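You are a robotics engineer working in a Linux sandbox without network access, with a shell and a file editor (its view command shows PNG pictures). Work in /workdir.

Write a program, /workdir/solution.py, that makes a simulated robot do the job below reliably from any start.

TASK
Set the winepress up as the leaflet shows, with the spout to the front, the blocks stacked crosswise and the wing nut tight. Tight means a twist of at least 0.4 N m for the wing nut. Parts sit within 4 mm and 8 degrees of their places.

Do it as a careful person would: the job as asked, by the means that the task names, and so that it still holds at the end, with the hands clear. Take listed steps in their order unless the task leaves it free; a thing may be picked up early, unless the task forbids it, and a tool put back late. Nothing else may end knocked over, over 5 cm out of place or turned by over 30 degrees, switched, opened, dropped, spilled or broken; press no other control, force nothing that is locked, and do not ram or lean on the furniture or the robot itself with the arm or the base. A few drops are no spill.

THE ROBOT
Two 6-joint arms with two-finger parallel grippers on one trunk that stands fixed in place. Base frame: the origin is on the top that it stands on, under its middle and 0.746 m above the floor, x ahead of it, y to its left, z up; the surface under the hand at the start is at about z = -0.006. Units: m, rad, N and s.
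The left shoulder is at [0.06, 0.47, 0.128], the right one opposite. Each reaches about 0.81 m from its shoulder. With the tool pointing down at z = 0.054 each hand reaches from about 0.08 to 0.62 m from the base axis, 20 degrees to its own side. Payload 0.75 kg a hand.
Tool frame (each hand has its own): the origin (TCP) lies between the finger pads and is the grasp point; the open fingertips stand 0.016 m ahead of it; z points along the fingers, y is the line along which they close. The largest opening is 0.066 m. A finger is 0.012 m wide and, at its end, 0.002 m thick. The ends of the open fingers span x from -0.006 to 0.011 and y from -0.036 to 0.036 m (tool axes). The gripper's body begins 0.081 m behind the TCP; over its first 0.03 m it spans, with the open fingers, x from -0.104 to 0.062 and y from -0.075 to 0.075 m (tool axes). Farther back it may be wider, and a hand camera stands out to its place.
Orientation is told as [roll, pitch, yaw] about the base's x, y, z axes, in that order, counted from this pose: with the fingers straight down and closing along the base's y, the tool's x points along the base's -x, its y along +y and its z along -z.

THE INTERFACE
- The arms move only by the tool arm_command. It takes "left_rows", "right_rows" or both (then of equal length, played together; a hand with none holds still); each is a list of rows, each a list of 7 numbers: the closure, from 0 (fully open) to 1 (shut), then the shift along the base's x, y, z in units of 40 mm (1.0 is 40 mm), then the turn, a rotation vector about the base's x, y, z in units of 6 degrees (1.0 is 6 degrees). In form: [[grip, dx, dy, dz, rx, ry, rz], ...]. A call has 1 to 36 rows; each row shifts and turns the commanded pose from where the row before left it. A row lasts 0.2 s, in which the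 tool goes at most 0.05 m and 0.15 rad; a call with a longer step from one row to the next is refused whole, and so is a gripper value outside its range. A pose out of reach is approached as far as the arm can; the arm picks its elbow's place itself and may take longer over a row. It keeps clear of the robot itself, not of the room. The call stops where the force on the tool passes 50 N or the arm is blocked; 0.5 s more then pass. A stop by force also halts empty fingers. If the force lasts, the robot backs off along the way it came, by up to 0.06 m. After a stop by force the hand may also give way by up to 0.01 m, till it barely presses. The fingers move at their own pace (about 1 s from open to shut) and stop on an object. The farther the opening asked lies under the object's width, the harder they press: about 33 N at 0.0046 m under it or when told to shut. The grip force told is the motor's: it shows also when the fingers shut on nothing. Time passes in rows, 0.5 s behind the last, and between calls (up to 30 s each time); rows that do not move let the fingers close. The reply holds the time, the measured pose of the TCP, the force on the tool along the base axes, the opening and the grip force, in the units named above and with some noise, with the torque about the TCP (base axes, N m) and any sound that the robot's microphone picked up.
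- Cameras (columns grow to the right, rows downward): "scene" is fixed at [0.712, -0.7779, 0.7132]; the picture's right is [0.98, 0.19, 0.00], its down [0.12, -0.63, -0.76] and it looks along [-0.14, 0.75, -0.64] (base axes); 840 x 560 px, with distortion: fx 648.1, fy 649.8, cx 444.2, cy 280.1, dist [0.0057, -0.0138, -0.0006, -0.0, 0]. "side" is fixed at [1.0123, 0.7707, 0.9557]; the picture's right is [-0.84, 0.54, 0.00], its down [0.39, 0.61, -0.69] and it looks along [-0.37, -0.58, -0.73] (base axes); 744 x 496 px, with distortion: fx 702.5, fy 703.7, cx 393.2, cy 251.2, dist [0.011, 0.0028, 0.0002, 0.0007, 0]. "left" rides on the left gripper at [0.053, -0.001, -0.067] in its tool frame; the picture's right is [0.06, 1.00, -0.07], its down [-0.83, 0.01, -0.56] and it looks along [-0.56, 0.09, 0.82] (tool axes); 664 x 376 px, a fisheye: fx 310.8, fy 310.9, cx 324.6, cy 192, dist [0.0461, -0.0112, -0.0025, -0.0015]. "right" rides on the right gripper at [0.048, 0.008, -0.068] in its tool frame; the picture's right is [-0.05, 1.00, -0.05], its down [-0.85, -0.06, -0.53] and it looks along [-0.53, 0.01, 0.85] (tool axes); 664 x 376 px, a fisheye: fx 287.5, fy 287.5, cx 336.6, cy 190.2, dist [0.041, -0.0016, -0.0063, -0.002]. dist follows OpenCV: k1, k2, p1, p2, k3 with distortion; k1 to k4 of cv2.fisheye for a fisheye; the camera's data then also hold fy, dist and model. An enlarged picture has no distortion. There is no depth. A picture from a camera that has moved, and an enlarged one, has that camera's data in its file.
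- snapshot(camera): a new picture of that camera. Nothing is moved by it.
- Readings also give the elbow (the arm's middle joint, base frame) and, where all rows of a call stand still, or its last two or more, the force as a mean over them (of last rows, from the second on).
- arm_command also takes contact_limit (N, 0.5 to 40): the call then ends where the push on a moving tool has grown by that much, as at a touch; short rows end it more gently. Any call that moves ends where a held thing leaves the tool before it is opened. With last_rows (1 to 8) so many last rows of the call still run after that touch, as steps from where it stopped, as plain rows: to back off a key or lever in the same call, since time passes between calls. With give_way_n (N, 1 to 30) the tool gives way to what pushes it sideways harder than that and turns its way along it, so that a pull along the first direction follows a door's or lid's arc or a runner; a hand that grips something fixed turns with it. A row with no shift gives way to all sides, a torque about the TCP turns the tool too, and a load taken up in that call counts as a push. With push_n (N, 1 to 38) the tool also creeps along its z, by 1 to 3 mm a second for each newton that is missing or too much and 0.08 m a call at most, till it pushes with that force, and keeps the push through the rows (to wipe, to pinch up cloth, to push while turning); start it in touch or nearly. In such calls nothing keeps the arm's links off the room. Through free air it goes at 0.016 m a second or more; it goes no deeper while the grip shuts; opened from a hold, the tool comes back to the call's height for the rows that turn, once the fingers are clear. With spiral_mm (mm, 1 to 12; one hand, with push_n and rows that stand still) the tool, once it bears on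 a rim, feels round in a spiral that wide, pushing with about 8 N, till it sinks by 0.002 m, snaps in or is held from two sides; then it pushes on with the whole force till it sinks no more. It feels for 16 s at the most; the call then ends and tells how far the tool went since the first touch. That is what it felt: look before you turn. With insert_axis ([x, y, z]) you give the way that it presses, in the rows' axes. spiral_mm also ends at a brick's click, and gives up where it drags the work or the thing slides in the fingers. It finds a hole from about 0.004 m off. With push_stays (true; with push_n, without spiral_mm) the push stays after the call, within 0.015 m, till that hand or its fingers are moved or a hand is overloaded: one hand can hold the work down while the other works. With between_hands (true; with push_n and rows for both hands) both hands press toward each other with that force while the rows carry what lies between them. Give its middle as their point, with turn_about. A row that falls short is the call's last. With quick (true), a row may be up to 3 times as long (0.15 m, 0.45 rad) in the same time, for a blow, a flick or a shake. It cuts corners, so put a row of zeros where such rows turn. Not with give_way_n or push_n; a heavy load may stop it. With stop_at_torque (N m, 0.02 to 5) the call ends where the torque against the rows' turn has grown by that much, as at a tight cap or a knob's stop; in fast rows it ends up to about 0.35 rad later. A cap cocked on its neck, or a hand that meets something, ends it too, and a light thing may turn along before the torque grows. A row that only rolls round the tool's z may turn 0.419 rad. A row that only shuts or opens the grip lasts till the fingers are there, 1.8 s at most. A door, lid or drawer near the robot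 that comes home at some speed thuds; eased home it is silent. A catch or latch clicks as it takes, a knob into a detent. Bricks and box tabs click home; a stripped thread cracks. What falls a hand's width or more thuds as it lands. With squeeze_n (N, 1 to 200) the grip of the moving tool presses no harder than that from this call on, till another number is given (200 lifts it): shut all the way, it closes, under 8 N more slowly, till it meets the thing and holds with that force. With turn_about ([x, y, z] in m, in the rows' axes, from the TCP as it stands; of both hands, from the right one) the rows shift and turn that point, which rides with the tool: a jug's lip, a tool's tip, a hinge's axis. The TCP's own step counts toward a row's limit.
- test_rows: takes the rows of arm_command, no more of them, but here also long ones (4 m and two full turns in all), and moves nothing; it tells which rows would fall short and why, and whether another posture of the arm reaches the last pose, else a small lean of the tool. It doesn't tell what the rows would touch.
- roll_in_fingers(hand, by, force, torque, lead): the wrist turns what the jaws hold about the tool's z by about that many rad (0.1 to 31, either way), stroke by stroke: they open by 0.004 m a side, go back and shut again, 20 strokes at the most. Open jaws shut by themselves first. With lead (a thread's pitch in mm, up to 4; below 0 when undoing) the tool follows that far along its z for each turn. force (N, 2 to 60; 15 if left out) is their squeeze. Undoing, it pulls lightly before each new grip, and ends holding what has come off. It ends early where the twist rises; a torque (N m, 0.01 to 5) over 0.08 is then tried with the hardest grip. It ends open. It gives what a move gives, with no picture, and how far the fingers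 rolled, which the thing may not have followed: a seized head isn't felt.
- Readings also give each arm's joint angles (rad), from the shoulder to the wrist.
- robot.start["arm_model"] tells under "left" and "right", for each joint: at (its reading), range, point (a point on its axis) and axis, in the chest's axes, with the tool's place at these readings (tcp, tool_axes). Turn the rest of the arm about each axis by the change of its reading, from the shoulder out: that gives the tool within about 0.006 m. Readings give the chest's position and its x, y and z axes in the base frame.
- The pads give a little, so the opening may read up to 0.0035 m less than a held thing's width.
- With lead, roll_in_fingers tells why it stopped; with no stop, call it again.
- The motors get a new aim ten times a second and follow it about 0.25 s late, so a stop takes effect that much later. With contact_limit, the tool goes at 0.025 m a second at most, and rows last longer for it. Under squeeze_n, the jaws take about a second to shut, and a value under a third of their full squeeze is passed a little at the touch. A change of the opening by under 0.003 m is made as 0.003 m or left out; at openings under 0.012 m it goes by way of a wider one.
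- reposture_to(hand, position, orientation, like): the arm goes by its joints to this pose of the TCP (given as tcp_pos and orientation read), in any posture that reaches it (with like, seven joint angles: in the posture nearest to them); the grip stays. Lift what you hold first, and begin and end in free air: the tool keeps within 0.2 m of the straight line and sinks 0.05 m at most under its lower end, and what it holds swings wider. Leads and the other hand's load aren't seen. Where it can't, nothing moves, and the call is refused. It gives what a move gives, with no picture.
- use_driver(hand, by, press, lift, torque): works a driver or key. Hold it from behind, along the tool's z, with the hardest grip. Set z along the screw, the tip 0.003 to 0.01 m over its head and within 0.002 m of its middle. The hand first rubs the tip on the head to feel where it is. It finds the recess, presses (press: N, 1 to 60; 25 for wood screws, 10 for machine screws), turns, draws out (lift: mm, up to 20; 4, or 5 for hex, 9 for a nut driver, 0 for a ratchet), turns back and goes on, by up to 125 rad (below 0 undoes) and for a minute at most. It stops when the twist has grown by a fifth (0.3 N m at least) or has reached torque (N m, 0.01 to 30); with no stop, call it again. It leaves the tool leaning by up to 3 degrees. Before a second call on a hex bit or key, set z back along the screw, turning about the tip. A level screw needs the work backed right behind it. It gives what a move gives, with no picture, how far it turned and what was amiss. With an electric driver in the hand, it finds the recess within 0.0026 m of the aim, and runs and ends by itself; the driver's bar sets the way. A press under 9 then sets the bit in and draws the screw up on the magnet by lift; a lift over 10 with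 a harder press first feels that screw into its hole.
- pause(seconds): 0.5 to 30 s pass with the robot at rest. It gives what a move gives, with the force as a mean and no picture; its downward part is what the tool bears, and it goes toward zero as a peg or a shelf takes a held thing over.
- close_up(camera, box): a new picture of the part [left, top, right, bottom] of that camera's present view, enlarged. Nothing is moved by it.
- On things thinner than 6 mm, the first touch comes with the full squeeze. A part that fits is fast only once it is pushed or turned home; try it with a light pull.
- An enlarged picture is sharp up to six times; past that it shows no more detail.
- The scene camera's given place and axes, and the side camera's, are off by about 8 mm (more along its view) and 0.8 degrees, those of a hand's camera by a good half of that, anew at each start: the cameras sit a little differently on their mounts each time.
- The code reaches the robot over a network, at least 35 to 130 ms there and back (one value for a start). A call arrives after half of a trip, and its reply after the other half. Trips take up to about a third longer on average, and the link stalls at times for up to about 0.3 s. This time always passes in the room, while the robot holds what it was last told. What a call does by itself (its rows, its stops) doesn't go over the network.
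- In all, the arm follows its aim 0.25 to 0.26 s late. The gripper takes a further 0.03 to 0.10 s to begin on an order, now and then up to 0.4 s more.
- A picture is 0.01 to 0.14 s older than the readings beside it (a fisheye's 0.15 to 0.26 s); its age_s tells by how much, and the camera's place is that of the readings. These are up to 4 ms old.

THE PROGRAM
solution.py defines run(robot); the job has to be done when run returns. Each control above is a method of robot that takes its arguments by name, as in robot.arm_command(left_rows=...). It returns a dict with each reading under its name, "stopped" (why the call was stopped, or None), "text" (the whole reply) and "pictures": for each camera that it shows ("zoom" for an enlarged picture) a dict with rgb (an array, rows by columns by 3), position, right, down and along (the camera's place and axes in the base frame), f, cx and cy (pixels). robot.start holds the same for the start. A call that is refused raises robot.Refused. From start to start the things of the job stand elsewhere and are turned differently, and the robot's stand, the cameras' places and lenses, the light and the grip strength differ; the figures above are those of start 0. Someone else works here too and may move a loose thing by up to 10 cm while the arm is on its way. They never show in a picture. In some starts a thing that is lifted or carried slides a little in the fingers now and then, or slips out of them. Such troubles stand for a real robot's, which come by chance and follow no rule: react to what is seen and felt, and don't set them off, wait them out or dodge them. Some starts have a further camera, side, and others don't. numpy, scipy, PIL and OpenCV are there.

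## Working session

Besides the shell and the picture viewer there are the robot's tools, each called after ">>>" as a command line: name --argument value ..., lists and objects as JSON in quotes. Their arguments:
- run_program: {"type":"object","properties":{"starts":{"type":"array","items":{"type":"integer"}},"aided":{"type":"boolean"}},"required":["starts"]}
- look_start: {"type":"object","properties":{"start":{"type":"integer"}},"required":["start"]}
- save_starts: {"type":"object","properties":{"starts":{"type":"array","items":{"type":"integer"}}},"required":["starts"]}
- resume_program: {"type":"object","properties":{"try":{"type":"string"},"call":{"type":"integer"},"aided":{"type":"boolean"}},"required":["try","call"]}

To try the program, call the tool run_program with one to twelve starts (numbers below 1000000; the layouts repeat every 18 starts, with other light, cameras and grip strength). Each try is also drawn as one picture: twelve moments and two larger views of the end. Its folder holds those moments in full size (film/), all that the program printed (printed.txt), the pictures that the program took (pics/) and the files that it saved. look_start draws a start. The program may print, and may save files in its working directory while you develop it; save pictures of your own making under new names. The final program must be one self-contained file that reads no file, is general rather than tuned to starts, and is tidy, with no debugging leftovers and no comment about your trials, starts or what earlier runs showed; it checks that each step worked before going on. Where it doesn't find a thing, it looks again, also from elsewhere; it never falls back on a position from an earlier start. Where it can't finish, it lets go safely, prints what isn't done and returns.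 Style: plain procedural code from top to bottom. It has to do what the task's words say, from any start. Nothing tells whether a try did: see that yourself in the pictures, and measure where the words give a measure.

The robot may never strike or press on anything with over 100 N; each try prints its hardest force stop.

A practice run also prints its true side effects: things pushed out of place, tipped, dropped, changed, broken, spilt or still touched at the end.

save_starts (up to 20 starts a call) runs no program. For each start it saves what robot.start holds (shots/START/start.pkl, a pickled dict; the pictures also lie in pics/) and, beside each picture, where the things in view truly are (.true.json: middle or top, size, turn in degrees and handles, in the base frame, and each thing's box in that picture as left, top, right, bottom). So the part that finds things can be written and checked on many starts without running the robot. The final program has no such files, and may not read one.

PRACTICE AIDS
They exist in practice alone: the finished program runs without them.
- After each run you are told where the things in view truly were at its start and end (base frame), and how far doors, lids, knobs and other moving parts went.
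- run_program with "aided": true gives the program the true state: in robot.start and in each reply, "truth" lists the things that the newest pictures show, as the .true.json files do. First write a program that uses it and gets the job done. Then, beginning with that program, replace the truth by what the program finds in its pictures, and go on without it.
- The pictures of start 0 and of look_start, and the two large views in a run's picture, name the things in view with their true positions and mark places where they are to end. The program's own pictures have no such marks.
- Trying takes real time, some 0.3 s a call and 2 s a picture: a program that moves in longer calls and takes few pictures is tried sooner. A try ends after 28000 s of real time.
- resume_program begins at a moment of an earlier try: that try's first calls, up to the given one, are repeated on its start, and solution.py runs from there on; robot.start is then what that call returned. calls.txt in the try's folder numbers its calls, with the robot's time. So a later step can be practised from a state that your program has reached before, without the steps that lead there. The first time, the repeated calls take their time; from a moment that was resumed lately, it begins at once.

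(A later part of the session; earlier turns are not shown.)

View /workdir/tmp/sc0.png

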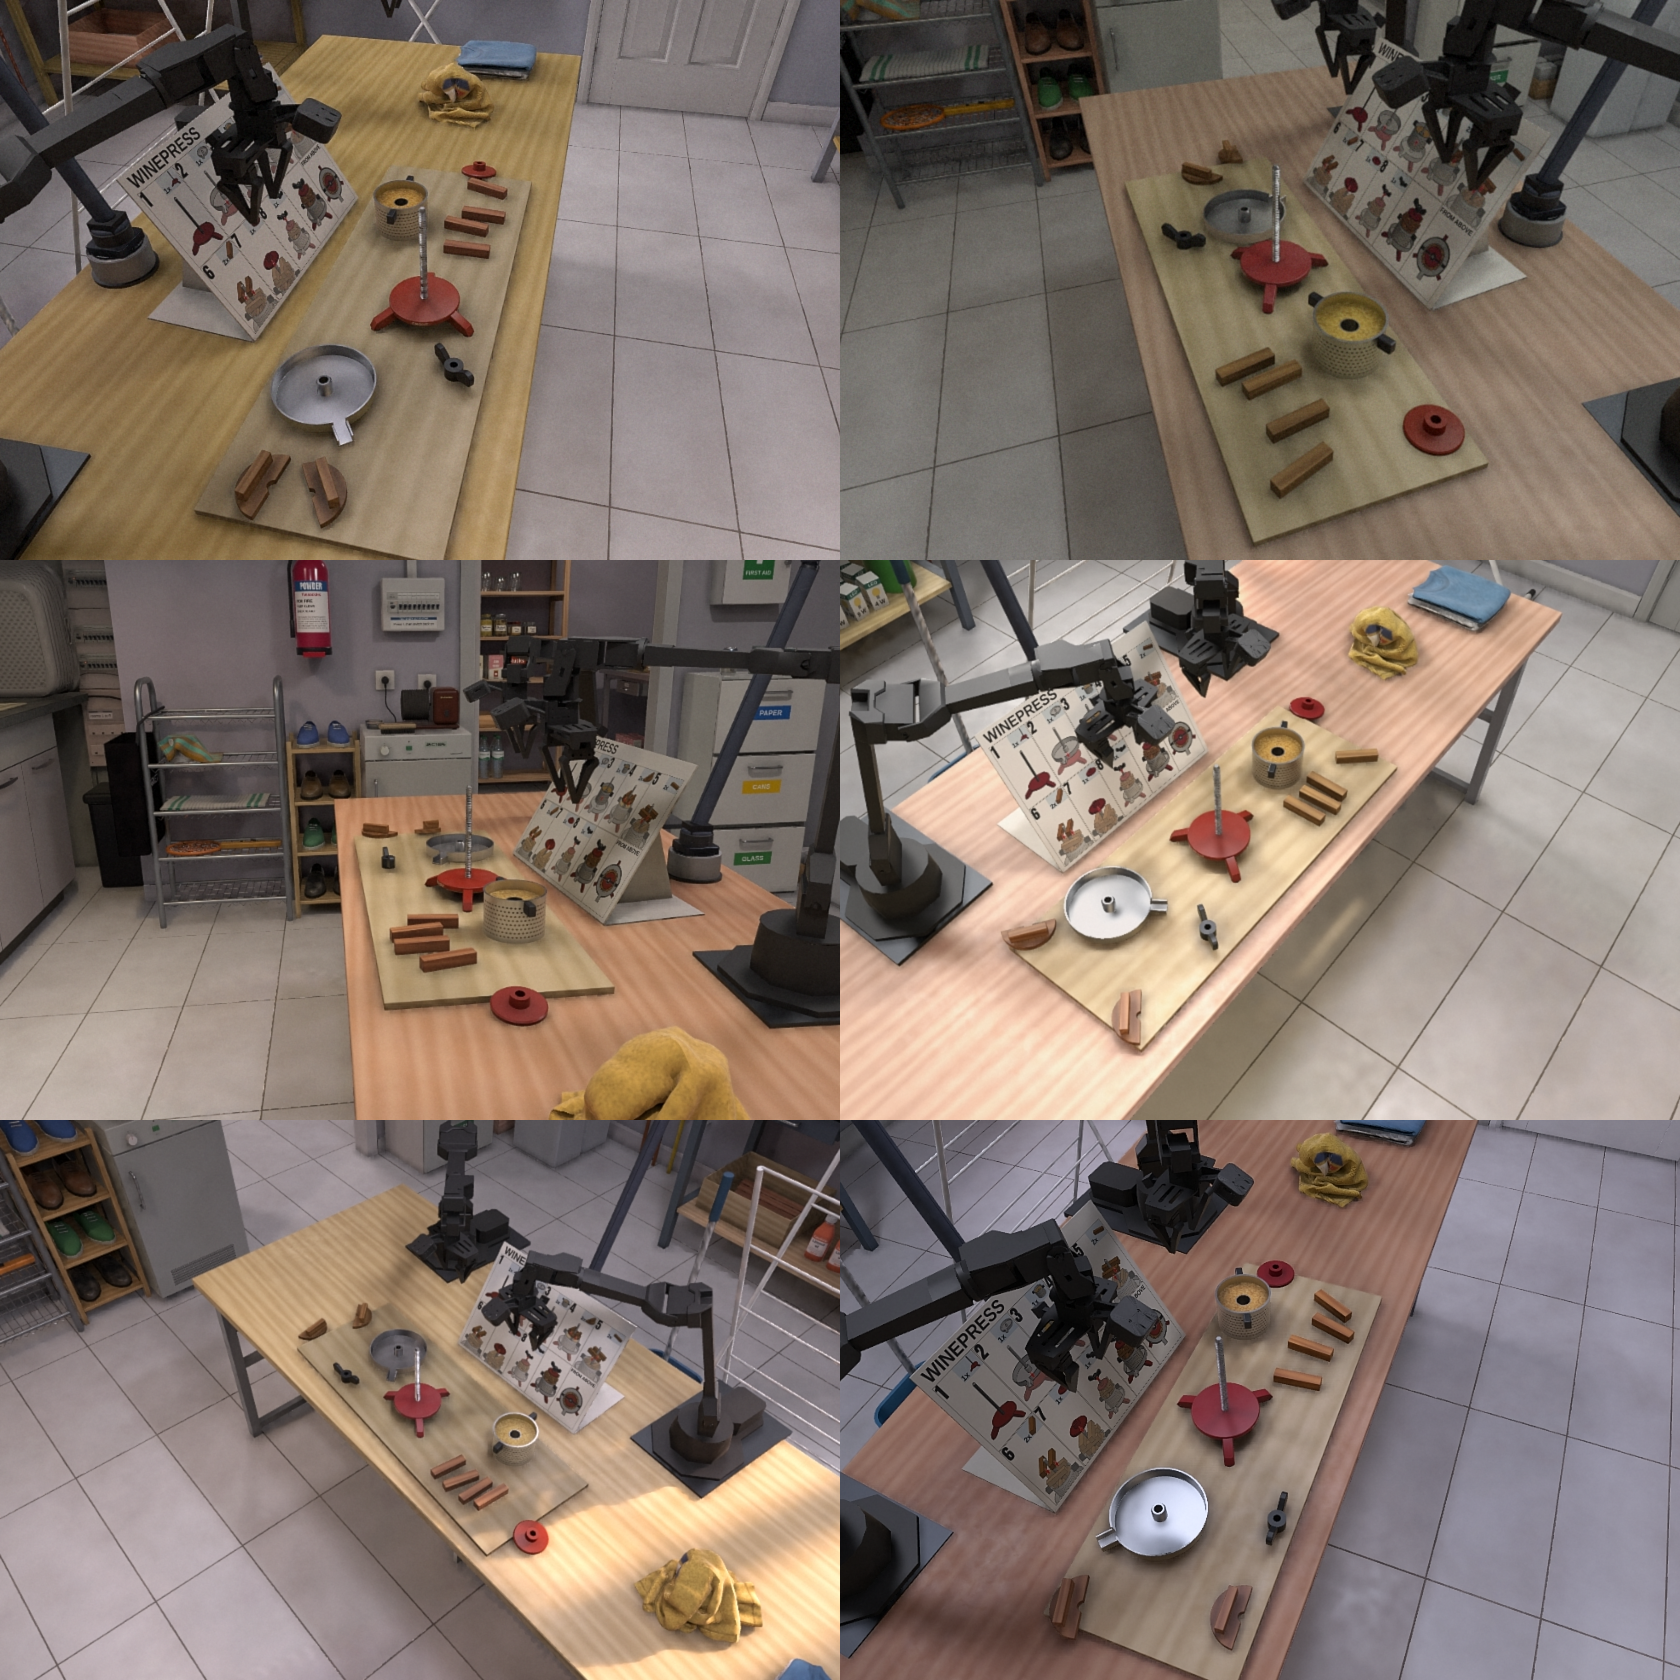

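```bash
cd /workdir; ls runs/002_start0 runs/002_start0/*/; cat runs/002_start0/calls.txt; head -c 1500 runs/002_start0/printed.txt
```

```text
runs/002_start0:
calls.txt
film
film.png
pics
printed.txt
solution.py

runs/002_start0/film/:
00_0s.png
01_0s.png
02_0s.png
03_0s.png
04_0s.png
05_0s.png
06_1s.png
07_1s.png
08_1s.png
09_1s.png
10_1s.png
11_1s.png

runs/002_start0/pics/:
000_left.json
000_left.png
000_right.json
000_right.png
000_scene.json
000_scene.png
000_side.json
000_side.png
001_zoom.json
001_zoom.png
002_zoom.json
002_zoom.png
003_zoom.json
003_zoom.png
004_zoom.json
004_zoom.png
005_zoom.json
005_zoom.png
006_zoom.json
006_zoom.png
007_zoom.json
007_zoom.png
008_zoom.json
008_zoom.png
009_zoom.json
009_zoom.png
1 0.1 s close_up
2 0.2 s close_up
3 0.2 s close_up
4 0.3 s close_up
5 0.4 s close_up
6 0.5 s close_up
7 0.6 s close_up
8 0.8 s close_up
9 0.9 s close_up
1.79 times; it has an f, cx and cy of its own
{'position': array([1.0123, 0.7707, 0.9557]), 'right': array([-0.8406,  0.5416,  0.    ]), 'down': array([ 0.3938,  0.6112, -0.6865]), 'along': array([-0.3718, -0.5771, -0.7271]), 'f': 1258.7, 'cx': 64.9, 'cy': 395.2, 'age_s': 0.02, 'rgb': (500, 744, 3)}
2.26 times; it has an f, cx and cy of its own
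{'position': array([ 0.712 , -0.7779,  0.7132]), 'right': array([0.9826, 0.1857, 0.    ]), 'down': array([ 0.1198, -0.6337, -0.7643]), 'along': array([-0.1419,  0.751 , -0.6449]), 'f': 1467.1, 'cx': 429.4, 'cy': 293.5, 'age_s': 0.049, 'rgb': (564, 840, 3)}
[{'name': 'winepress stand', 'centre': [0.538, -0.009, 0.104], 'size': [0.166, 0.146, 0.199], 'yaw': 5.0, 'tilt': 0, 'foot_top_z': [0.005, 0.204]}, {'name': 'juice pan', 'centre': [0.444, -0.222, 0.018], 'size': [0.145, 0.169, 0.026], 'yaw': 35.0, 'tilt': 0, 'foot_top_z': [0.005, 0.031]}, {'name': 'pulp basket', 'centre': [0.449, 0.2, 0.04], 'size': [0.141, 0.099, 0.069], 'yaw': -92.0, 'tilt': 0, 'foot_top_z': [0.005, 0.075]}, {'name': 'half moon board', 'centre': [0.401, -0.367, 0.019], 'size': [0.044, 0.089, 0.028], 'yaw': 171.0, 'tilt': 0, 'foot_top_z': [0.005, 0.033]}, {'name': 'half moon board', 'centre': [0.49, -0.36, 0.019], 'size': [0.044, 0.089, 0.028], 'yaw': 34.0, 'tilt': 0, 'foot_top_z': [0.005, 0.033]}, {'name': 'press block', 'centre': [0.582, 0.139, 0.014], 'size': [0.082, 0.019, 0.019], 'yaw': 179.0, 'tilt': 0, 'foot_top_z': [0.005, 0.024]}, {'name': 'press block', 'c
```

View /workdir/runs/002_start0/film.png

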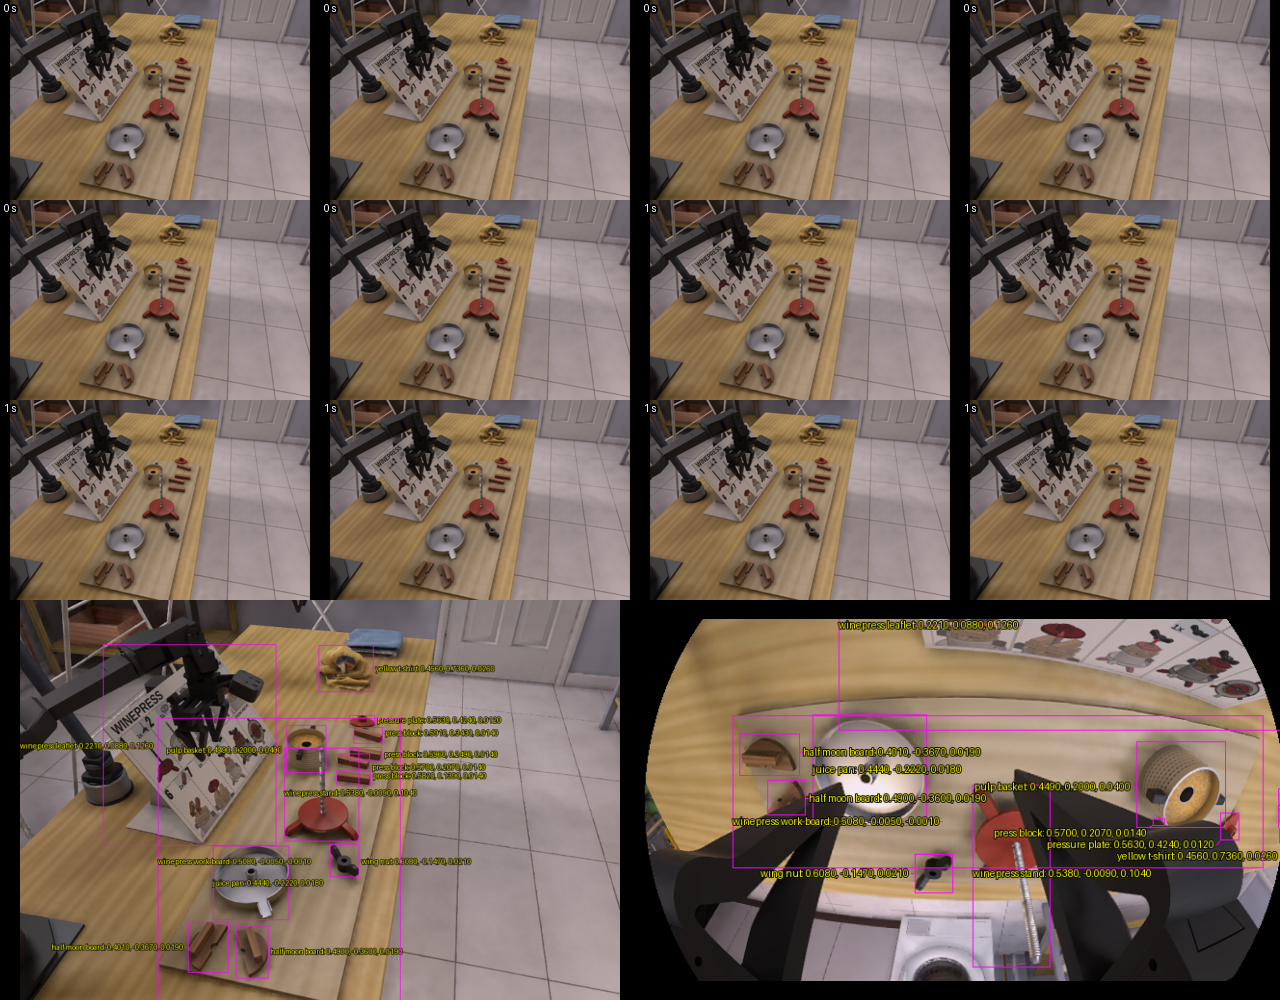

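```bash
cd /workdir; cat > mont.py <<'E'
import sys
from PIL import Image, ImageDraw
out=sys.argv[1]; cols=int(sys.argv[2]); sc=float(sys.argv[3]); fs=sys.argv[4:]
ims=[Image.open(f).convert('RGB') for f in fs]
ims=[i.resize((int(i.width*sc),int(i.height*sc)),Image.LANCZOS) for i in ims]
w=max(i.width for i in ims);h=max(i.height for i in ims)
W=Image.new('RGB',(w*cols,h*((len(ims)+cols-1)//cols)))
d=ImageDraw.Draw(W)
for j,im in enumerate(ims):
    W.paste(im,((j%cols)*w,(j//cols)*h)); d.text(((j%cols)*w+3,(j//cols)*h+3),fs[j].replace('runs/','').replace('pics/','')[-45:],fill=(0,255,0))
W.save(out)
E
python3 mont.py tmp/a.png 2 1 runs/002_start0/pics/00[2-5]_zoom.png; python3 mont.py tmp/b.png 2 1 runs/002_start0/pics/00[6-9]_zoom.png
```

```text
(no output)
```

View /workdir/tmp/a.png

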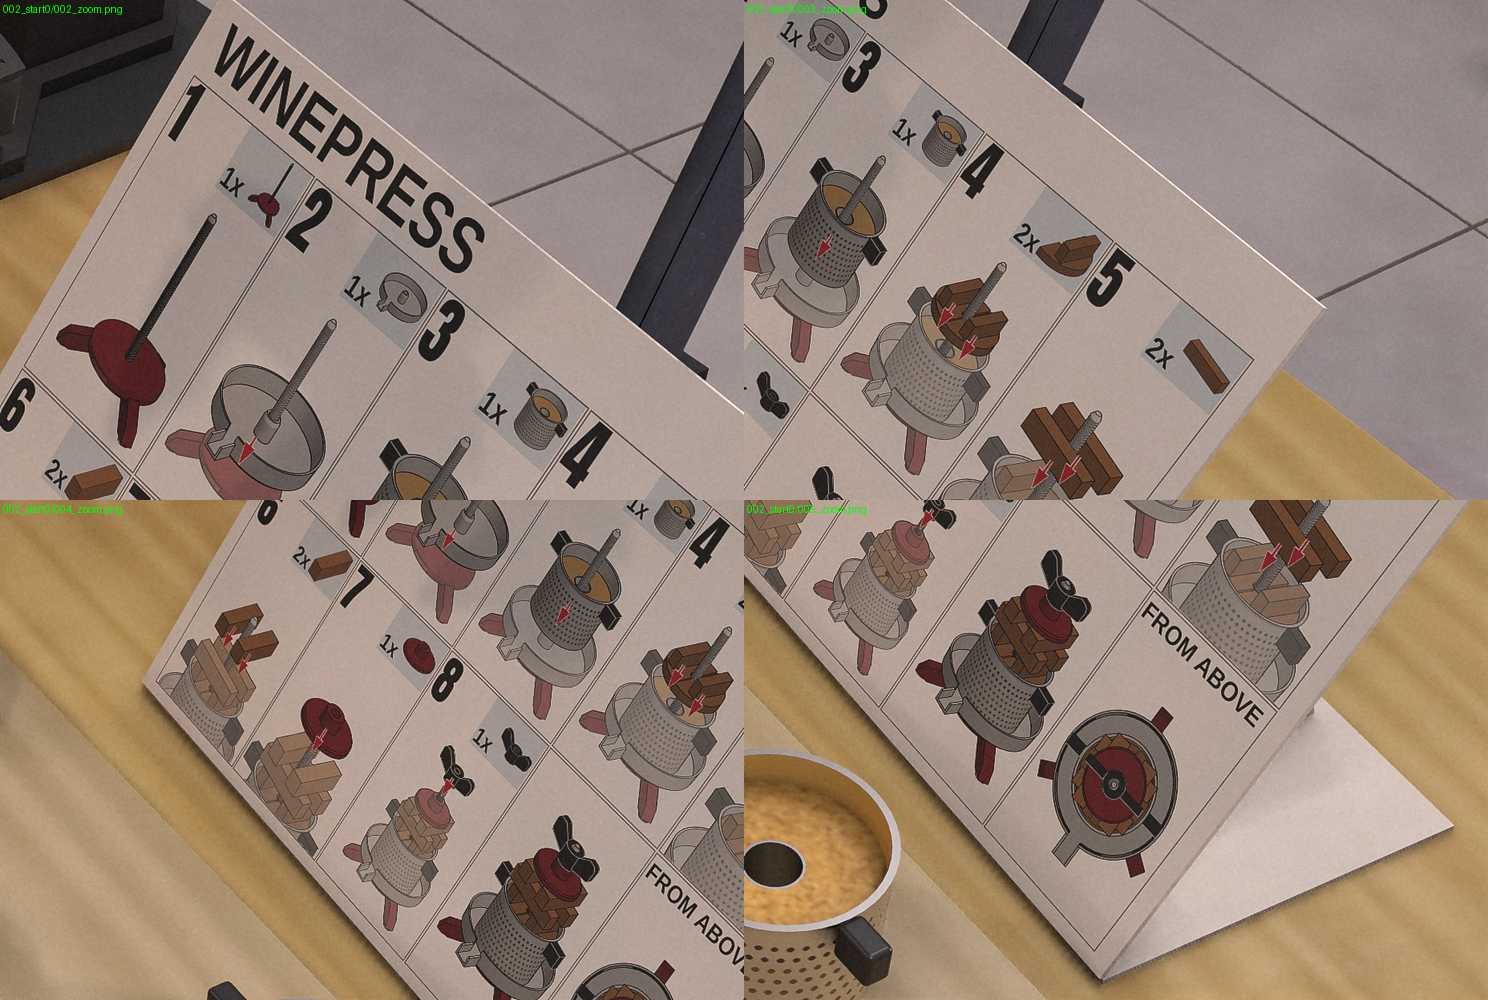

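View /workdir/tmp/b.png

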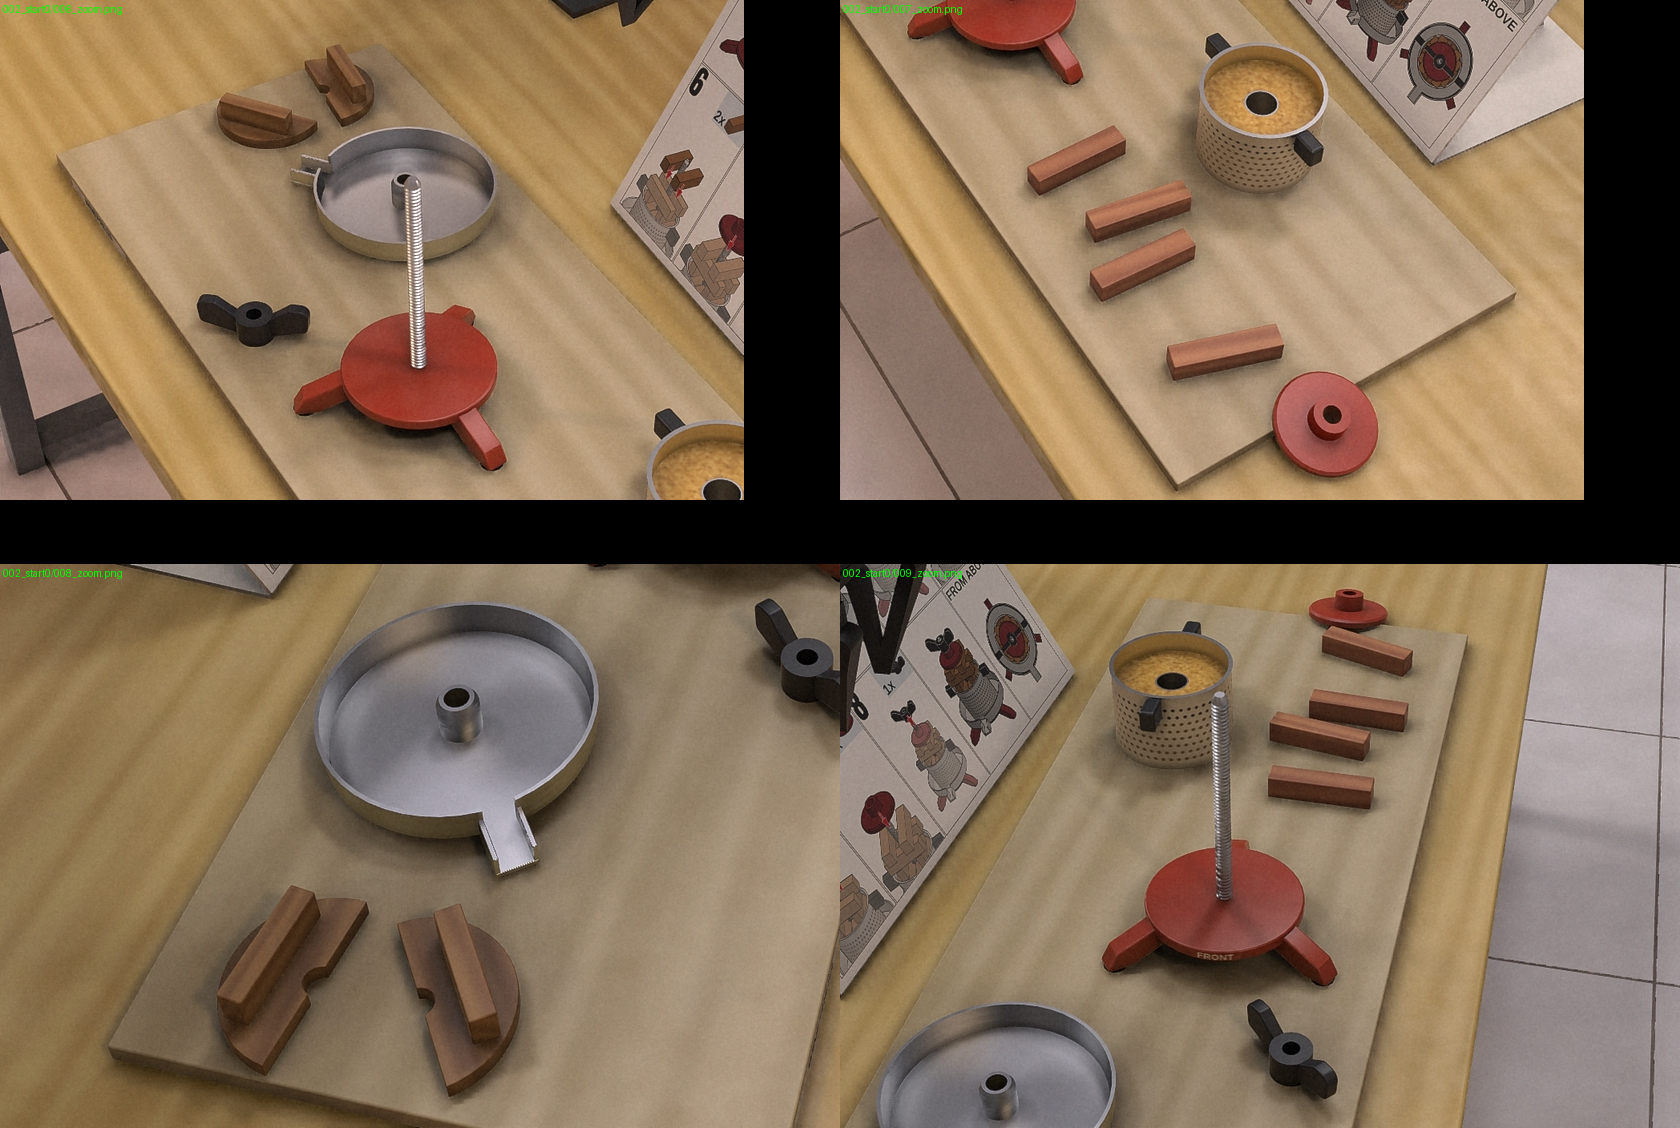

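>>> save_starts --starts '[18,19,36,37,1008,1009]'

```text
shots/18: start.pkl, pics/000_scene.true.json, pics/000_right.true.json, pics/000_left.true.json, pics/000_side.true.json
shots/19: start.pkl, pics/000_scene.true.json, pics/000_right.true.json, pics/000_left.true.json, pics/000_side.true.json
shots/36: start.pkl, pics/000_scene.true.json, pics/000_right.true.json, pics/000_left.true.json, pics/000_side.true.json
shots/37: start.pkl, pics/000_scene.true.json, pics/000_right.true.json, pics/000_left.true.json, pics/000_side.true.json
shots/1008: start.pkl, pics/000_scene.true.json, pics/000_right.true.json, pics/000_left.true.json, pics/000_side.true.json
shots/1009: start.pkl, pics/000_scene.true.json, pics/000_right.true.json, pics/000_left.true.json, pics/000_side.true.json
```

```bash
cd /workdir; python3 - <<'E'
import json,pickle
for i in [18,36,1008,19,37,1009]:
    s=pickle.load(open(f'shots/{i}/start.pkl','rb'))
    print('---',i,list(s['pictures']), s['left_tcp_pos'], s['right_tcp_pos'], s['pictures']['scene']['position'],s['pictures']['scene']['f'], s['pictures'].get('side',{}).get('position'),s['chest position'])
    seen={}
    for c in ['scene','side','left','right']:
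        try: t=json.load(open(f'shots/{i}/pics/000_{c}.true.json'))
        except: continue
        for th in t['things']:
            seen[(th['name'],tuple(th.get('centre',[])))]=th
    for th in seen.values():
        if th['name'] in('winepress stand','juice pan','pressure plate','wing nut'): print('  ',th['name'],th.get('centre'),th.get('size'),th.get('yaw'),th.get('tilt'),th.get('foot_top_z'))
E
```

```text
--- 18 ['scene', 'right', 'left', 'side'] [0.3156, 0.7315, 0.2641] [0.3301, -0.1278, 0.2413] [1.3073 0.7635 1.2538] 784.6 [1.002  0.9764 0.739 ] [0.0, -0.0002, 0.1281]
   winepress stand [0.538, -0.009, 0.104] [0.166, 0.146, 0.199] 5.0 0 [0.005, 0.204]
   juice pan [0.444, -0.222, 0.018] [0.145, 0.169, 0.026] 35.0 0 [0.005, 0.031]
   pressure plate [0.563, 0.424, 0.012] [0.074, 0.074, 0.021] 142.0 13 [-0.009, 0.034]
   wing nut [0.608, -0.147, 0.021] [0.084, 0.028, 0.032] -43.0 0 [0.005, 0.037]
--- 36 ['scene', 'right', 'left', 'side'] [0.3148, 0.7314, 0.2312] [0.2749, -0.0935, 0.2899] [ 0.977  -0.4329  0.9946] 573.4 [ 1.2686 -0.8424  1.5511] [-0.0001, 0.0, 0.1281]
   winepress stand [0.538, -0.009, 0.104] [0.166, 0.146, 0.199] 5.0 0 [0.005, 0.204]
   juice pan [0.444, -0.222, 0.018] [0.145, 0.169, 0.026] 35.0 0 [0.005, 0.031]
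   pressure plate [0.563, 0.425, 0.012] [0.074, 0.074, 0.021] 142.0 13 [-0.009, 0.034]
   wing nut [0.608, -0.147, 0.021] [0.084, 0.028, 0.032] -43.0 0 [0.005, 0.037]
--- 1008 ['scene', 'right', 'left', 'side'] [0.3023, 0.1859, 0.2768] [0.3356, -0.1144, 0.2413] [ 0.8342 -0.6643  1.2446] 784.6 [0.8567 0.703  0.7737] [-0.0002, 0.0001, 0.1281]
   winepress stand [0.538, -0.009, 0.104] [0.166, 0.146, 0.199] 5.0 0 [0.005, 0.204]
   juice pan [0.444, -0.222, 0.018] [0.145, 0.169, 0.026] 35.0 0 [0.005, 0.031]
   pressure plate [0.563, 0.424, 0.012] [0.074, 0.074, 0.021] 142.0 13 [-0.009, 0.034]
   wing nut [0.608, -0.147, 0.021] [0.084, 0.028, 0.032] -43.0 0 [0.005, 0.037]
--- 19 ['scene', 'right', 'left', 'side'] [0.2976, 0.1923, 0.3005] [0.341, -0.0965, 0.2464] [0.6175 0.8631 0.5354] 690.0 [ 1.25   -0.5854  1.1452] [0.0, -0.0002, 0.1278]
   winepress stand [0.458, 0.004, 0.111] [0.168, 0.148, 0.202] 95.0 0 [0.01, 0.212]
   juice pan [0.473, -0.166, 0.023] [0.147, 0.171, 0.026] -61.0 0 [0.01, 0.037]
   pressure plate [0.379, 0.353, 0.021] [0.075, 0.075, 0.022] 72.0 0 [0.01, 0.032]
   wing nut [0.6, -0.121, 0.026] [0.085, 0.028, 0.032] 135.0 0 [0.01, 0.042]
--- 37 ['scene', 'right', 'left', 'side'] [0.3217, 0.1479, 0.2466] [0.3362, -0.1124, 0.246] [0.6998 1.2484 0.418 ] 761.5 [0.8684 0.7416 1.2055] [-0.0001, 0.0002, 0.128]
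   winepress stand [0.458, 0.004, 0.111] [0.168, 0.148, 0.202] 95.0 0 [0.01, 0.212]
   juice pan [0.473, -0.166, 0.023] [0.147, 0.171, 0.026] -61.0 0 [0.01, 0.037]
   pressure plate [0.379, 0.353, 0.021] [0.075, 0.075, 0.022] 72.0 0 [0.01, 0.032]
   wing nut [0.6, -0.121, 0.026] [0.085, 0.028, 0.032] 135.0 0 [0.01, 0.042]
--- 1009 ['scene', 'right', 'left', 'side'] [0.3186, 0.1547, 0.2465] [0.3338, -0.1194, 0.2464] [ 0.9988 -0.3574  0.9723] 757.9 [0.6891 0.5185 0.9716] [0.0001, 0.0, 0.128]
   winepress stand [0.458, 0.004, 0.111] [0.168, 0.148, 0.202] 95.0 0 [0.01, 0.212]
   juice pan [0.473, -0.166, 0.023] [0.147, 0.171, 0.026] -61.0 0 [0.01, 0.037]
   pressure plate [0.379, 0.353, 0.021] [0.075, 0.075, 0.022] 72.0 0 [0.01, 0.032]
   wing nut [0.6, -0.121, 0.026] [0.085, 0.028, 0.032] 135.0 0 [0.01, 0.042]
```

```bash
cd /workdir; cat > solution.py <<'E'
import numpy as np, time, pickle, os, sys
from scipy.spatial.transform import Rotation as Rot
R0=np.diag([-1.,1,-1])
def pose(r,h):
    return np.array(r[h+'_tcp_pos']), Rot.from_euler('xyz',r[h+'_orientation']).as_matrix()@R0
def run(robot):
    print([a for a in dir(robot) if not a.startswith('_')])
    t=time.time()
    r=robot.arm_command(right_rows=[[0,0,0,0,0,0,0]]*2)
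    print(time.time()-t, list(r.keys()), list(r['pictures']), type(r['pictures'])); print(r['text'])
    def show(tag,r,h='right'):
        print(tag, round(time.time()-t,1), r['time'], r[h+'_tcp_pos'], r[h+'_orientation'], r[h+'_ft_force'], r[h+'_torque'], r[h+'_finger_gap'], r['stopped'], list(r['pictures']))
    for i in range(2):
        r=robot.arm_command(right_rows=[[0,0,0,0,0,0,0]]*2); show('still',r)
    r=robot.arm_command(right_rows=[[0,0,0,0.5,0,0,0]]*3); show('up60',r)
    r=robot.arm_command(right_rows=[[0,0.5,-0.5,0,0,0,0]]*6); show('x+120,y-120',r)
    r=robot.pause(seconds=1); show('pause',r)
    for i in range(6):
        r=robot.arm_command(right_rows=[[0,0,0,-0.05,0,0,0]]); show('dz-2',r)
    for i in range(8):
        r=robot.arm_command(right_rows=[[0,0,0,0.05,0,0,0]]); show('dz+2',r)
    for i in range(6):
        r=robot.arm_command(right_rows=[[0,0,0.025,0,0,0,0]]); show('dy+1',r)
    for i in range(6):
        r=robot.arm_command(right_rows=[[0,-0.025,0,0,0,0,0]]); show('dx-1',r)
    q=robot.test_rows(right_rows=[[0,10,0,0,0,0,0]]); print(q)
    for g in (0,0.3,0.6,1):
        r=robot.arm_command(right_rows=[[g,0,0,0,0,0,0]]); show('grip',r)
        s=robot.snapshot(camera='right'); print(time.time()-t, list(s.keys()), s['text'][:200])
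    s=robot.close_up(camera='right',box=[236,100,436,220]); print(s['text'], {k:(v if k!='rgb' else v.shape) for k,v in s['pictures']['zoom'].items()})
    s=robot.close_up(camera='right',box=[0,0,664,376]); print(s['text'], {k:(v if k!='rgb' else v.shape) for k,v in s['pictures']['zoom'].items()})
    s=robot.close_up(camera='right',box=[450,50,650,170]); print(s['text'], {k:(v if k!='rgb' else v.shape) for k,v in s['pictures']['zoom'].items()})
    s=robot.snapshot(camera='scene');s=robot.snapshot(camera='side')
    print(time.time()-t)
E
```

```text
(no output)
```

>>> run_program --starts '[0]' --aided true

```text
start 0: the program ran to its end; ended at 33 s after 46 calls; force stops 0; side effects: none; picture: runs/004_start0/film.png
truly, at the start (base frame, m): winepress stand middle [0.538, -0.009, 0.104], turned 5.0 degrees; juice pan middle [0.444, -0.222, 0.018], turned 35.0 degrees; pulp basket middle [0.449, 0.2, 0.04], turned -92.0 degrees; half moon board middle [0.401, -0.367, 0.019], turned 171.0 degrees; half moon board middle [0.49, -0.36, 0.019], turned 34.0 degrees; press block middle [0.582, 0.139, 0.014], turned 179.0 degrees; press block middle [0.57, 0.207, 0.014], turned -11.0 degrees; press block middle [0.596, 0.249, 0.014], turned -4.0 degrees; press block middle [0.591, 0.343, 0.014], turned 160.0 degrees; pressure plate middle [0.563, 0.424, 0.012], turned 142.0 degrees; wing nut middle [0.608, -0.147, 0.021], turned -43.0 degrees; yellow t-shirt middle [0.456, 0.736, 0.026], its own corners (two of the hem, then the upper outer ends) [[0.535, 0.738, -0.005], [0.462, 0.732, -0.005], [0.41, 0.836, -0.005], [0.508, 0.657, -0.005]], the middle of its top edge [0.373, 0.761, -0.001], 21% lying open; winepress leaflet middle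 [0.221, 0.088, 0.126], turned 84.0 degrees; winepress work board middle [0.508, -0.005, -0.001], turned 88.0 degrees
truly, at the end (base frame, m): winepress stand middle [0.538, -0.009, 0.104], turned 5.0 degrees; juice pan middle [0.444, -0.222, 0.018], turned 35.0 degrees; pulp basket middle [0.449, 0.2, 0.04], turned -92.0 degrees; half moon board middle [0.401, -0.367, 0.019], turned 171.0 degrees; half moon board middle [0.49, -0.36, 0.019], turned 34.0 degrees; press block middle [0.582, 0.139, 0.014], turned 179.0 degrees; press block middle [0.57, 0.207, 0.014], turned -11.0 degrees; press block middle [0.596, 0.249, 0.014], turned -4.0 degrees; press block middle [0.591, 0.343, 0.014], turned 160.0 degrees; pressure plate middle [0.563, 0.424, 0.012], turned 142.0 degrees; wing nut middle [0.608, -0.147, 0.021], turned -43.0 degrees; yellow t-shirt middle [0.456, 0.736, 0.026], its own corners (two of the hem, then the upper outer ends) [[0.535, 0.738, -0.005], [0.462, 0.732, -0.005], [0.41, 0.836, -0.005], [0.508, 0.657, -0.005]], the middle of its top edge [0.373, 0.761, -0.001], 21% lying open; winepress work board middle [0.508, -0.005, -0.001], turned 88.0 degrees; winepress leaflet middle [0.221, 0.088, 0.126], turned 84.0 degrees
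'centre': [0.608, -0.147, 0.021], 'size': [0.084, 0.028, 0.032], 'yaw': -43.0, 'tilt': 0, 'foot_top_z': [0.005, 0.037]}, {'name': 'yellow t-shirt', 'centre': [0.456, 0.736, 0.026], 'corners': [[0.555, 0.682, -0.002], [0.412, 0.855, 0.002], [0.358, 0.784, -0.005], [0.523, 0.634, -0.003]], 'top_z': 0.105, 'own_corners': [[0.535, 0.738, -0.005], [0.462, 0.732, -0.005], [0.41, 0.836, -0.005], [0.508, 0.657, -0.005]], 'lies_open': 0.21, 'neck': [0.373, 0.761, -0.001]}, {'name': 'winepress work board', 'centre': [0.508, -0.005, -0.001], 'size': [0.831, 0.304, 0.011], 'yaw': 88.0, 'tilt': 0, 'foot_top_z': [-0.006, 0.005]}, {'name': 'winepress leaflet', 'centre': [0.221, 0.088, 0.126], 'size': [0.42, 0.193, 0.265], 'yaw': 84.0, 'tilt': 0, 'foot_top_z': [-0.006, 0.259]}], 'pictures': {}}
grip 24.1 28.8 [0.4584, -0.2126, 0.2923] [-0.018, 0.032, 0.003] [18.2, 10.5, 9.0] [-0.01, 0.17, 0.07] 0.0661 None []
25.21547508239746 ['stopped', 'text', 'taken', 'truth', 'pictures'] taken
grip 26.3 30.4 [0.4576, -0.2131, 0.2919] [-0.018, 0.032, 0.003] [20.5, 13.9, 12.4] [-0.21, 0.32, 0.01] 0.0458 None []
27.44382071495056 ['stopped', 'text', 'taken', 'truth', 'pictures'] taken
grip 28.2 31.5 [0.4576, -0.2132, 0.2919] [-0.018, 0.032, 0.003] [2.2, 1.8, -5.0] [0.13, -0.17, 0.03] 0.0259 None []
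29.29600429534912 ['stopped', 'text', 'taken', 'truth', 'pictures'] taken
grip 30.2 32.7 [0.4576, -0.2132, 0.2919] [-0.018, 0.032, 0.003] [8.7, 4.8, 0.1] [0.04, -0.08, 0.0] 0.0 None []
31.091659545898438 ['stopped', 'text', 'taken', 'truth', 'pictures'] taken
3.10 times; it has an f, cx and cy of its own {'position': array([ 0.4125, -0.2042,  0.3616]), 'right': array([0.0472, 0.9985, 0.0266]), 'down': array([ 0.8653, -0.0542,  0.4985]), 'along': array([ 4.992e-01, -5.000e-04, -8.665e-01]), 'f': 892.6, 'cx': 334.1, 'cy': 433.5, 'age_s': 0.242, 'rgb': (664, 664, 3)}
0.54 times; it has an f, cx and cy of its own {'position': array([ 0.4125, -0.2042,  0.3616]), 'right': array([0.0472, 0.9985, 0.0266]), 'down': array([ 0.8653, -0.0542,  0.4985]), 'along': array([ 4.992e-01, -5.000e-04, -8.665e-01]), 'f': 154.8, 'cx': 331.8, 'cy': 331.8, 'age_s': 0.222, 'rgb': (664, 664, 3)}
1.12 times; it has an f, cx and cy of its own {'position': array([ 0.4125, -0.2042,  0.3616]), 'right': array([0.0472, 0.9985, 0.0266]), 'down': array([ 0.8653, -0.0542,  0.4985]), 'along': array([ 4.992e-01, -5.000e-04, -8.665e-01]), 'f': 320.7, 'cx': -23.8, 'cy': 687.5, 'age_s': 0.245, 'rgb': (664, 664, 3)}
37.21030020713806
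```

```bash
cd /workdir; cut -c1-330 runs/004_start0/printed.txt | head -58; ls runs/004_start0/pics | grep png; python3 mont.py tmp/a.png 3 0.9 $(ls runs/004_start0/pics/*.png | grep -v /000_)
```

```text
['Refused', 'start']
0.7404823303222656 ['stopped', 'text', 'time', 'left_tcp_pos', 'left_orientation', 'left_ft_force', 'left_mean force', 'left_torque', 'left_finger_gap', 'left_grasp_force', 'left_joint angles', 'left_elbow', 'right_tcp_pos', 'right_orientation', 'right_ft_force', 'right_mean force', 'right_torque', 'right_finger_gap', 'right_gra
time: 1.0
left_tcp_pos: [0.3151, 0.7311, 0.2313]
left_orientation: [-0.026, 0.024, 0.0]
left_ft_force: [1.4, 0.9, 2.4]
left_mean force: [1.21, 0.74, 1.34]
left_torque: [-0.13, 0.19, 0.01]
left_finger_gap: 0.0661
left_grasp_force: 0.1
left_joint angles: [-0.798, 0.042, 0.0, 1.51, 0.0, 1.625, -0.798]
left_elbow: [0.1099, 0.5221, 0.4249]
right_tcp_pos: [0.3401, -0.099, 0.2409]
right_orientation: [-0.012, 0.009, 0.002]
right_ft_force: [5.9, 6.9, 6.1]
right_mean force: [4.27, 6.13, 4.99]
right_torque: [-0.31, 0.11, -0.03]
right_finger_gap: 0.0661
right_grasp_force: 0.0
right_joint angles: [0.923, 0.408, 0.0, 0.956, 0.0, 1.791, 0.922]
right_elbow: [0.165, -0.331, 0.38]
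right joints allow a turn about the tool's z of: [2.094, -3.84]
chest position: [-0.0001, 0.0002, 0.128]
chest axes: [[1.0, 0.0, 0.0], [0.0, 1.0, 0.0], [0.0, 0.0, 1.0]]
still 1.5 2.0 [0.3401, -0.099, 0.2409] [-0.012, 0.009, 0.002] [6.1, 7.4, 5.2] [-0.33, 0.12, -0.03] 0.0661 None []
still 2.2 3.0 [0.3401, -0.099, 0.2409] [-0.012, 0.009, 0.002] [5.3, 7.9, 6.6] [-0.29, 0.11, 0.0] 0.0661 None []
up60 3.2 4.2 [0.3402, -0.0991, 0.3058] [-0.004, 0.001, 0.002] [-13.5, -18.9, -15.9] [0.21, -0.29, -0.01] 0.0661 None []
x+120,y-120 4.6 6.0 [0.468, -0.2142, 0.3042] [0.023, -0.029, -0.002] [-15.9, -9.7, -20.4] [2.79, -4.53, -0.1] 0.0661 None []
pause 6.4 7.6 [0.469, -0.2144, 0.3058] [0.028, -0.037, -0.002] [-13.0, -7.7, -18.2] [2.77, -4.53, -0.13] 0.0661 None []
dz-2 7.0 8.4 [0.4685, -0.2145, 0.2961] [0.007, -0.005, 0.0] [6.8, 4.9, -1.9] [1.29, -2.2, -0.11] 0.0661 None []
dz-2 7.6 9.1 [0.4652, -0.2167, 0.2866] [-0.017, 0.033, -0.002] [20.7, 12.1, 11.9] [-0.25, 0.27, -0.04] 0.0661 None []
dz-2 8.3 10.0 [0.4654, -0.2166, 0.2841] [-0.017, 0.035, 0.0] [22.9, 15.4, 13.0] [-0.29, 0.31, -0.07] 0.0661 None []
dz-2 8.9 10.8 [0.465, -0.2168, 0.2817] [-0.017, 0.035, 0.0] [24.3, 15.2, 13.3] [-0.29, 0.27, -0.03] 0.0661 None []
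dz-2 9.5 11.6 [0.4648, -0.217, 0.2805] [-0.017, 0.035, 0.0] [25.1, 15.8, 15.2] [-0.24, 0.27, -0.07] 0.0661 None []
dz-2 10.6 12.3 [0.4654, -0.2166, 0.2786] [-0.017, 0.035, 0.0] [24.1, 15.3, 14.3] [-0.25, 0.33, -0.08] 0.0661 None []
dz+2 11.2 13.1 [0.4647, -0.2171, 0.2798] [-0.017, 0.033, 0.0] [-2.9, -2.2, -9.2] [0.18, -0.37, -0.05] 0.0661 None []
dz+2 11.7 13.9 [0.4632, -0.2182, 0.2875] [-0.01, 0.023, 0.0] [-11.0, -5.9, -11.6] [0.12, -0.36, -0.04] 0.0661 None []
dz+2 12.3 14.7 [0.4614, -0.2192, 0.295] [-0.004, 0.012, 0.0] [-15.1, -10.4, -13.9] [0.1, -0.38, -0.05] 0.0661 None []
dz+2 12.9 15.4 [0.4599, -0.2201, 0.3021] [0.002, 0.005, 0.0] [-18.5, -11.5, -13.3] [0.13, -0.36, -0.06] 0.0661 None []
dz+2 13.5 16.2 [0.4601, -0.2199, 0.3032] [0.0, 0.005, 0.0] [-17.9, -10.1, -13.0] [0.16, -0.37, -0.07] 0.0661 None []
dz+2 14.1 17.0 [0.4651, -0.2168, 0.3049] [0.016, -0.02, 0.0] [-16.4, -10.3, -18.3] [1.65, -2.76, 0.0] 0.0661 None []
dz+2 15.2 17.8 [0.4663, -0.2161, 0.3067] [0.023, -0.028, 0.0] [-15.3, -9.8, -20.0] [2.28, -3.75, -0.07] 0.0661 None []
dz+2 15.8 18.6 [0.4664, -0.2161, 0.3068] [0.023, -0.03, 0.0] [-3.4, -1.7, -9.4] [2.05, -3.45, -0.08] 0.0661 None []
dy+1 16.4 19.3 [0.4664, -0.2161, 0.3068] [0.023, -0.03, 0.0] [-3.3, -2.0, -9.1] [2.06, -3.42, -0.06] 0.0661 None []
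dy+1 16.9 20.1 [0.467, -0.2158, 0.3072] [0.025, -0.033, 0.0] [-15.3, -9.5, -19.1] [2.48, -4.08, -0.09] 0.0661 None []
dy+1 17.4 20.9 [0.4682, -0.2141, 0.308] [0.03, -0.042, 0.0] [-11.1, -8.1, -19.5] [3.0, -4.95, -0.07] 0.0661 None []
dy+1 17.9 21.7 [0.4684, -0.214, 0.3077] [0.03, -0.042, 0.0] [-12.4, -8.1, -18.8] [3.01, -4.92, -0.01] 0.0661 None []
dy+1 18.4 22.5 [0.4677, -0.2125, 0.3073] [0.03, -0.042, 0.0] [-12.7, -7.8, -19.1] [3.0, -4.9, -0.02] 0.0661 None []
dy+1 19.4 23.2 [0.4677, -0.2113, 0.3069] [0.03, -0.044, 0.002] [-10.3, -7.1, -17.0] [3.1, -4.71, 0.06] 0.0661 None []
dx-1 19.9 24.0 [0.4675, -0.211, 0.3069] [0.03, -0.044, 0.002] [-7.3, -6.4, -17.8] [3.11, -4.75, 0.05] 0.0661 None []
dx-1 20.5 24.8 [0.4673, -0.2107, 0.3073] [0.03, -0.044, 0.002] [-8.9, -5.2, -16.3] [3.12, -4.76, 0.08] 0.0661 None []
dx-1 21.1 25.6 [0.4665, -0.2105, 0.2998] [0.014, -0.019, 0.003] [6.6, 2.7, -5.1] [2.09, -3.17, 0.07] 0.0661 None []
dx-1 21.7 26.4 [0.4636, -0.2114, 0.2919] [-0.007, 0.014, 0.003] [15.8, 9.5, 3.1] [0.92, -1.27, 0.1] 0.0661 None []
dx-1 22.3 27.1 [0.4596, -0.2131, 0.2923] [-0.016, 0.03, 0.003] [19.9, 11.6, 11.2] [-0.1, 0.33, 0.08] 0.0661 None []
dx-1 22.9 27.9 [0.4584, -0.2126, 0.2921] [-0.018, 0.032, 0.003] [20.2, 12.2, 10.7] [-0.1, 0.33, 0.06] 0.0661 None []
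{'stopped': None, 'text': 'right hand would fall short: row 1 (row 1: joint 5 at its end (1 is at the shoulder); short by 0.395 m and 0.0 rad; no clear posture reaches the last pose from here)', 'right hand would fall short': 'row 1 (row 1: joint 5 at its end (1 is at the shoulder); short by 0.395 m and 0.0 rad; no clear posture
grip 24.1 28.8 [0.4584, -0.2126, 0.2923] [-0.018, 0.032, 0.003] [18.2, 10.5, 9.0] [-0.01, 0.17, 0.07] 0.0661 None []
25.21547508239746 ['stopped', 'text', 'taken', 'truth', 'pictures'] taken
000_left.png
000_right.png
000_scene.png
000_side.png
040_right.png
042_right.png
044_right.png
046_right.png
047_zoom.png
048_zoom.png
050_zoom.png
051_scene.png
052_side.png
```

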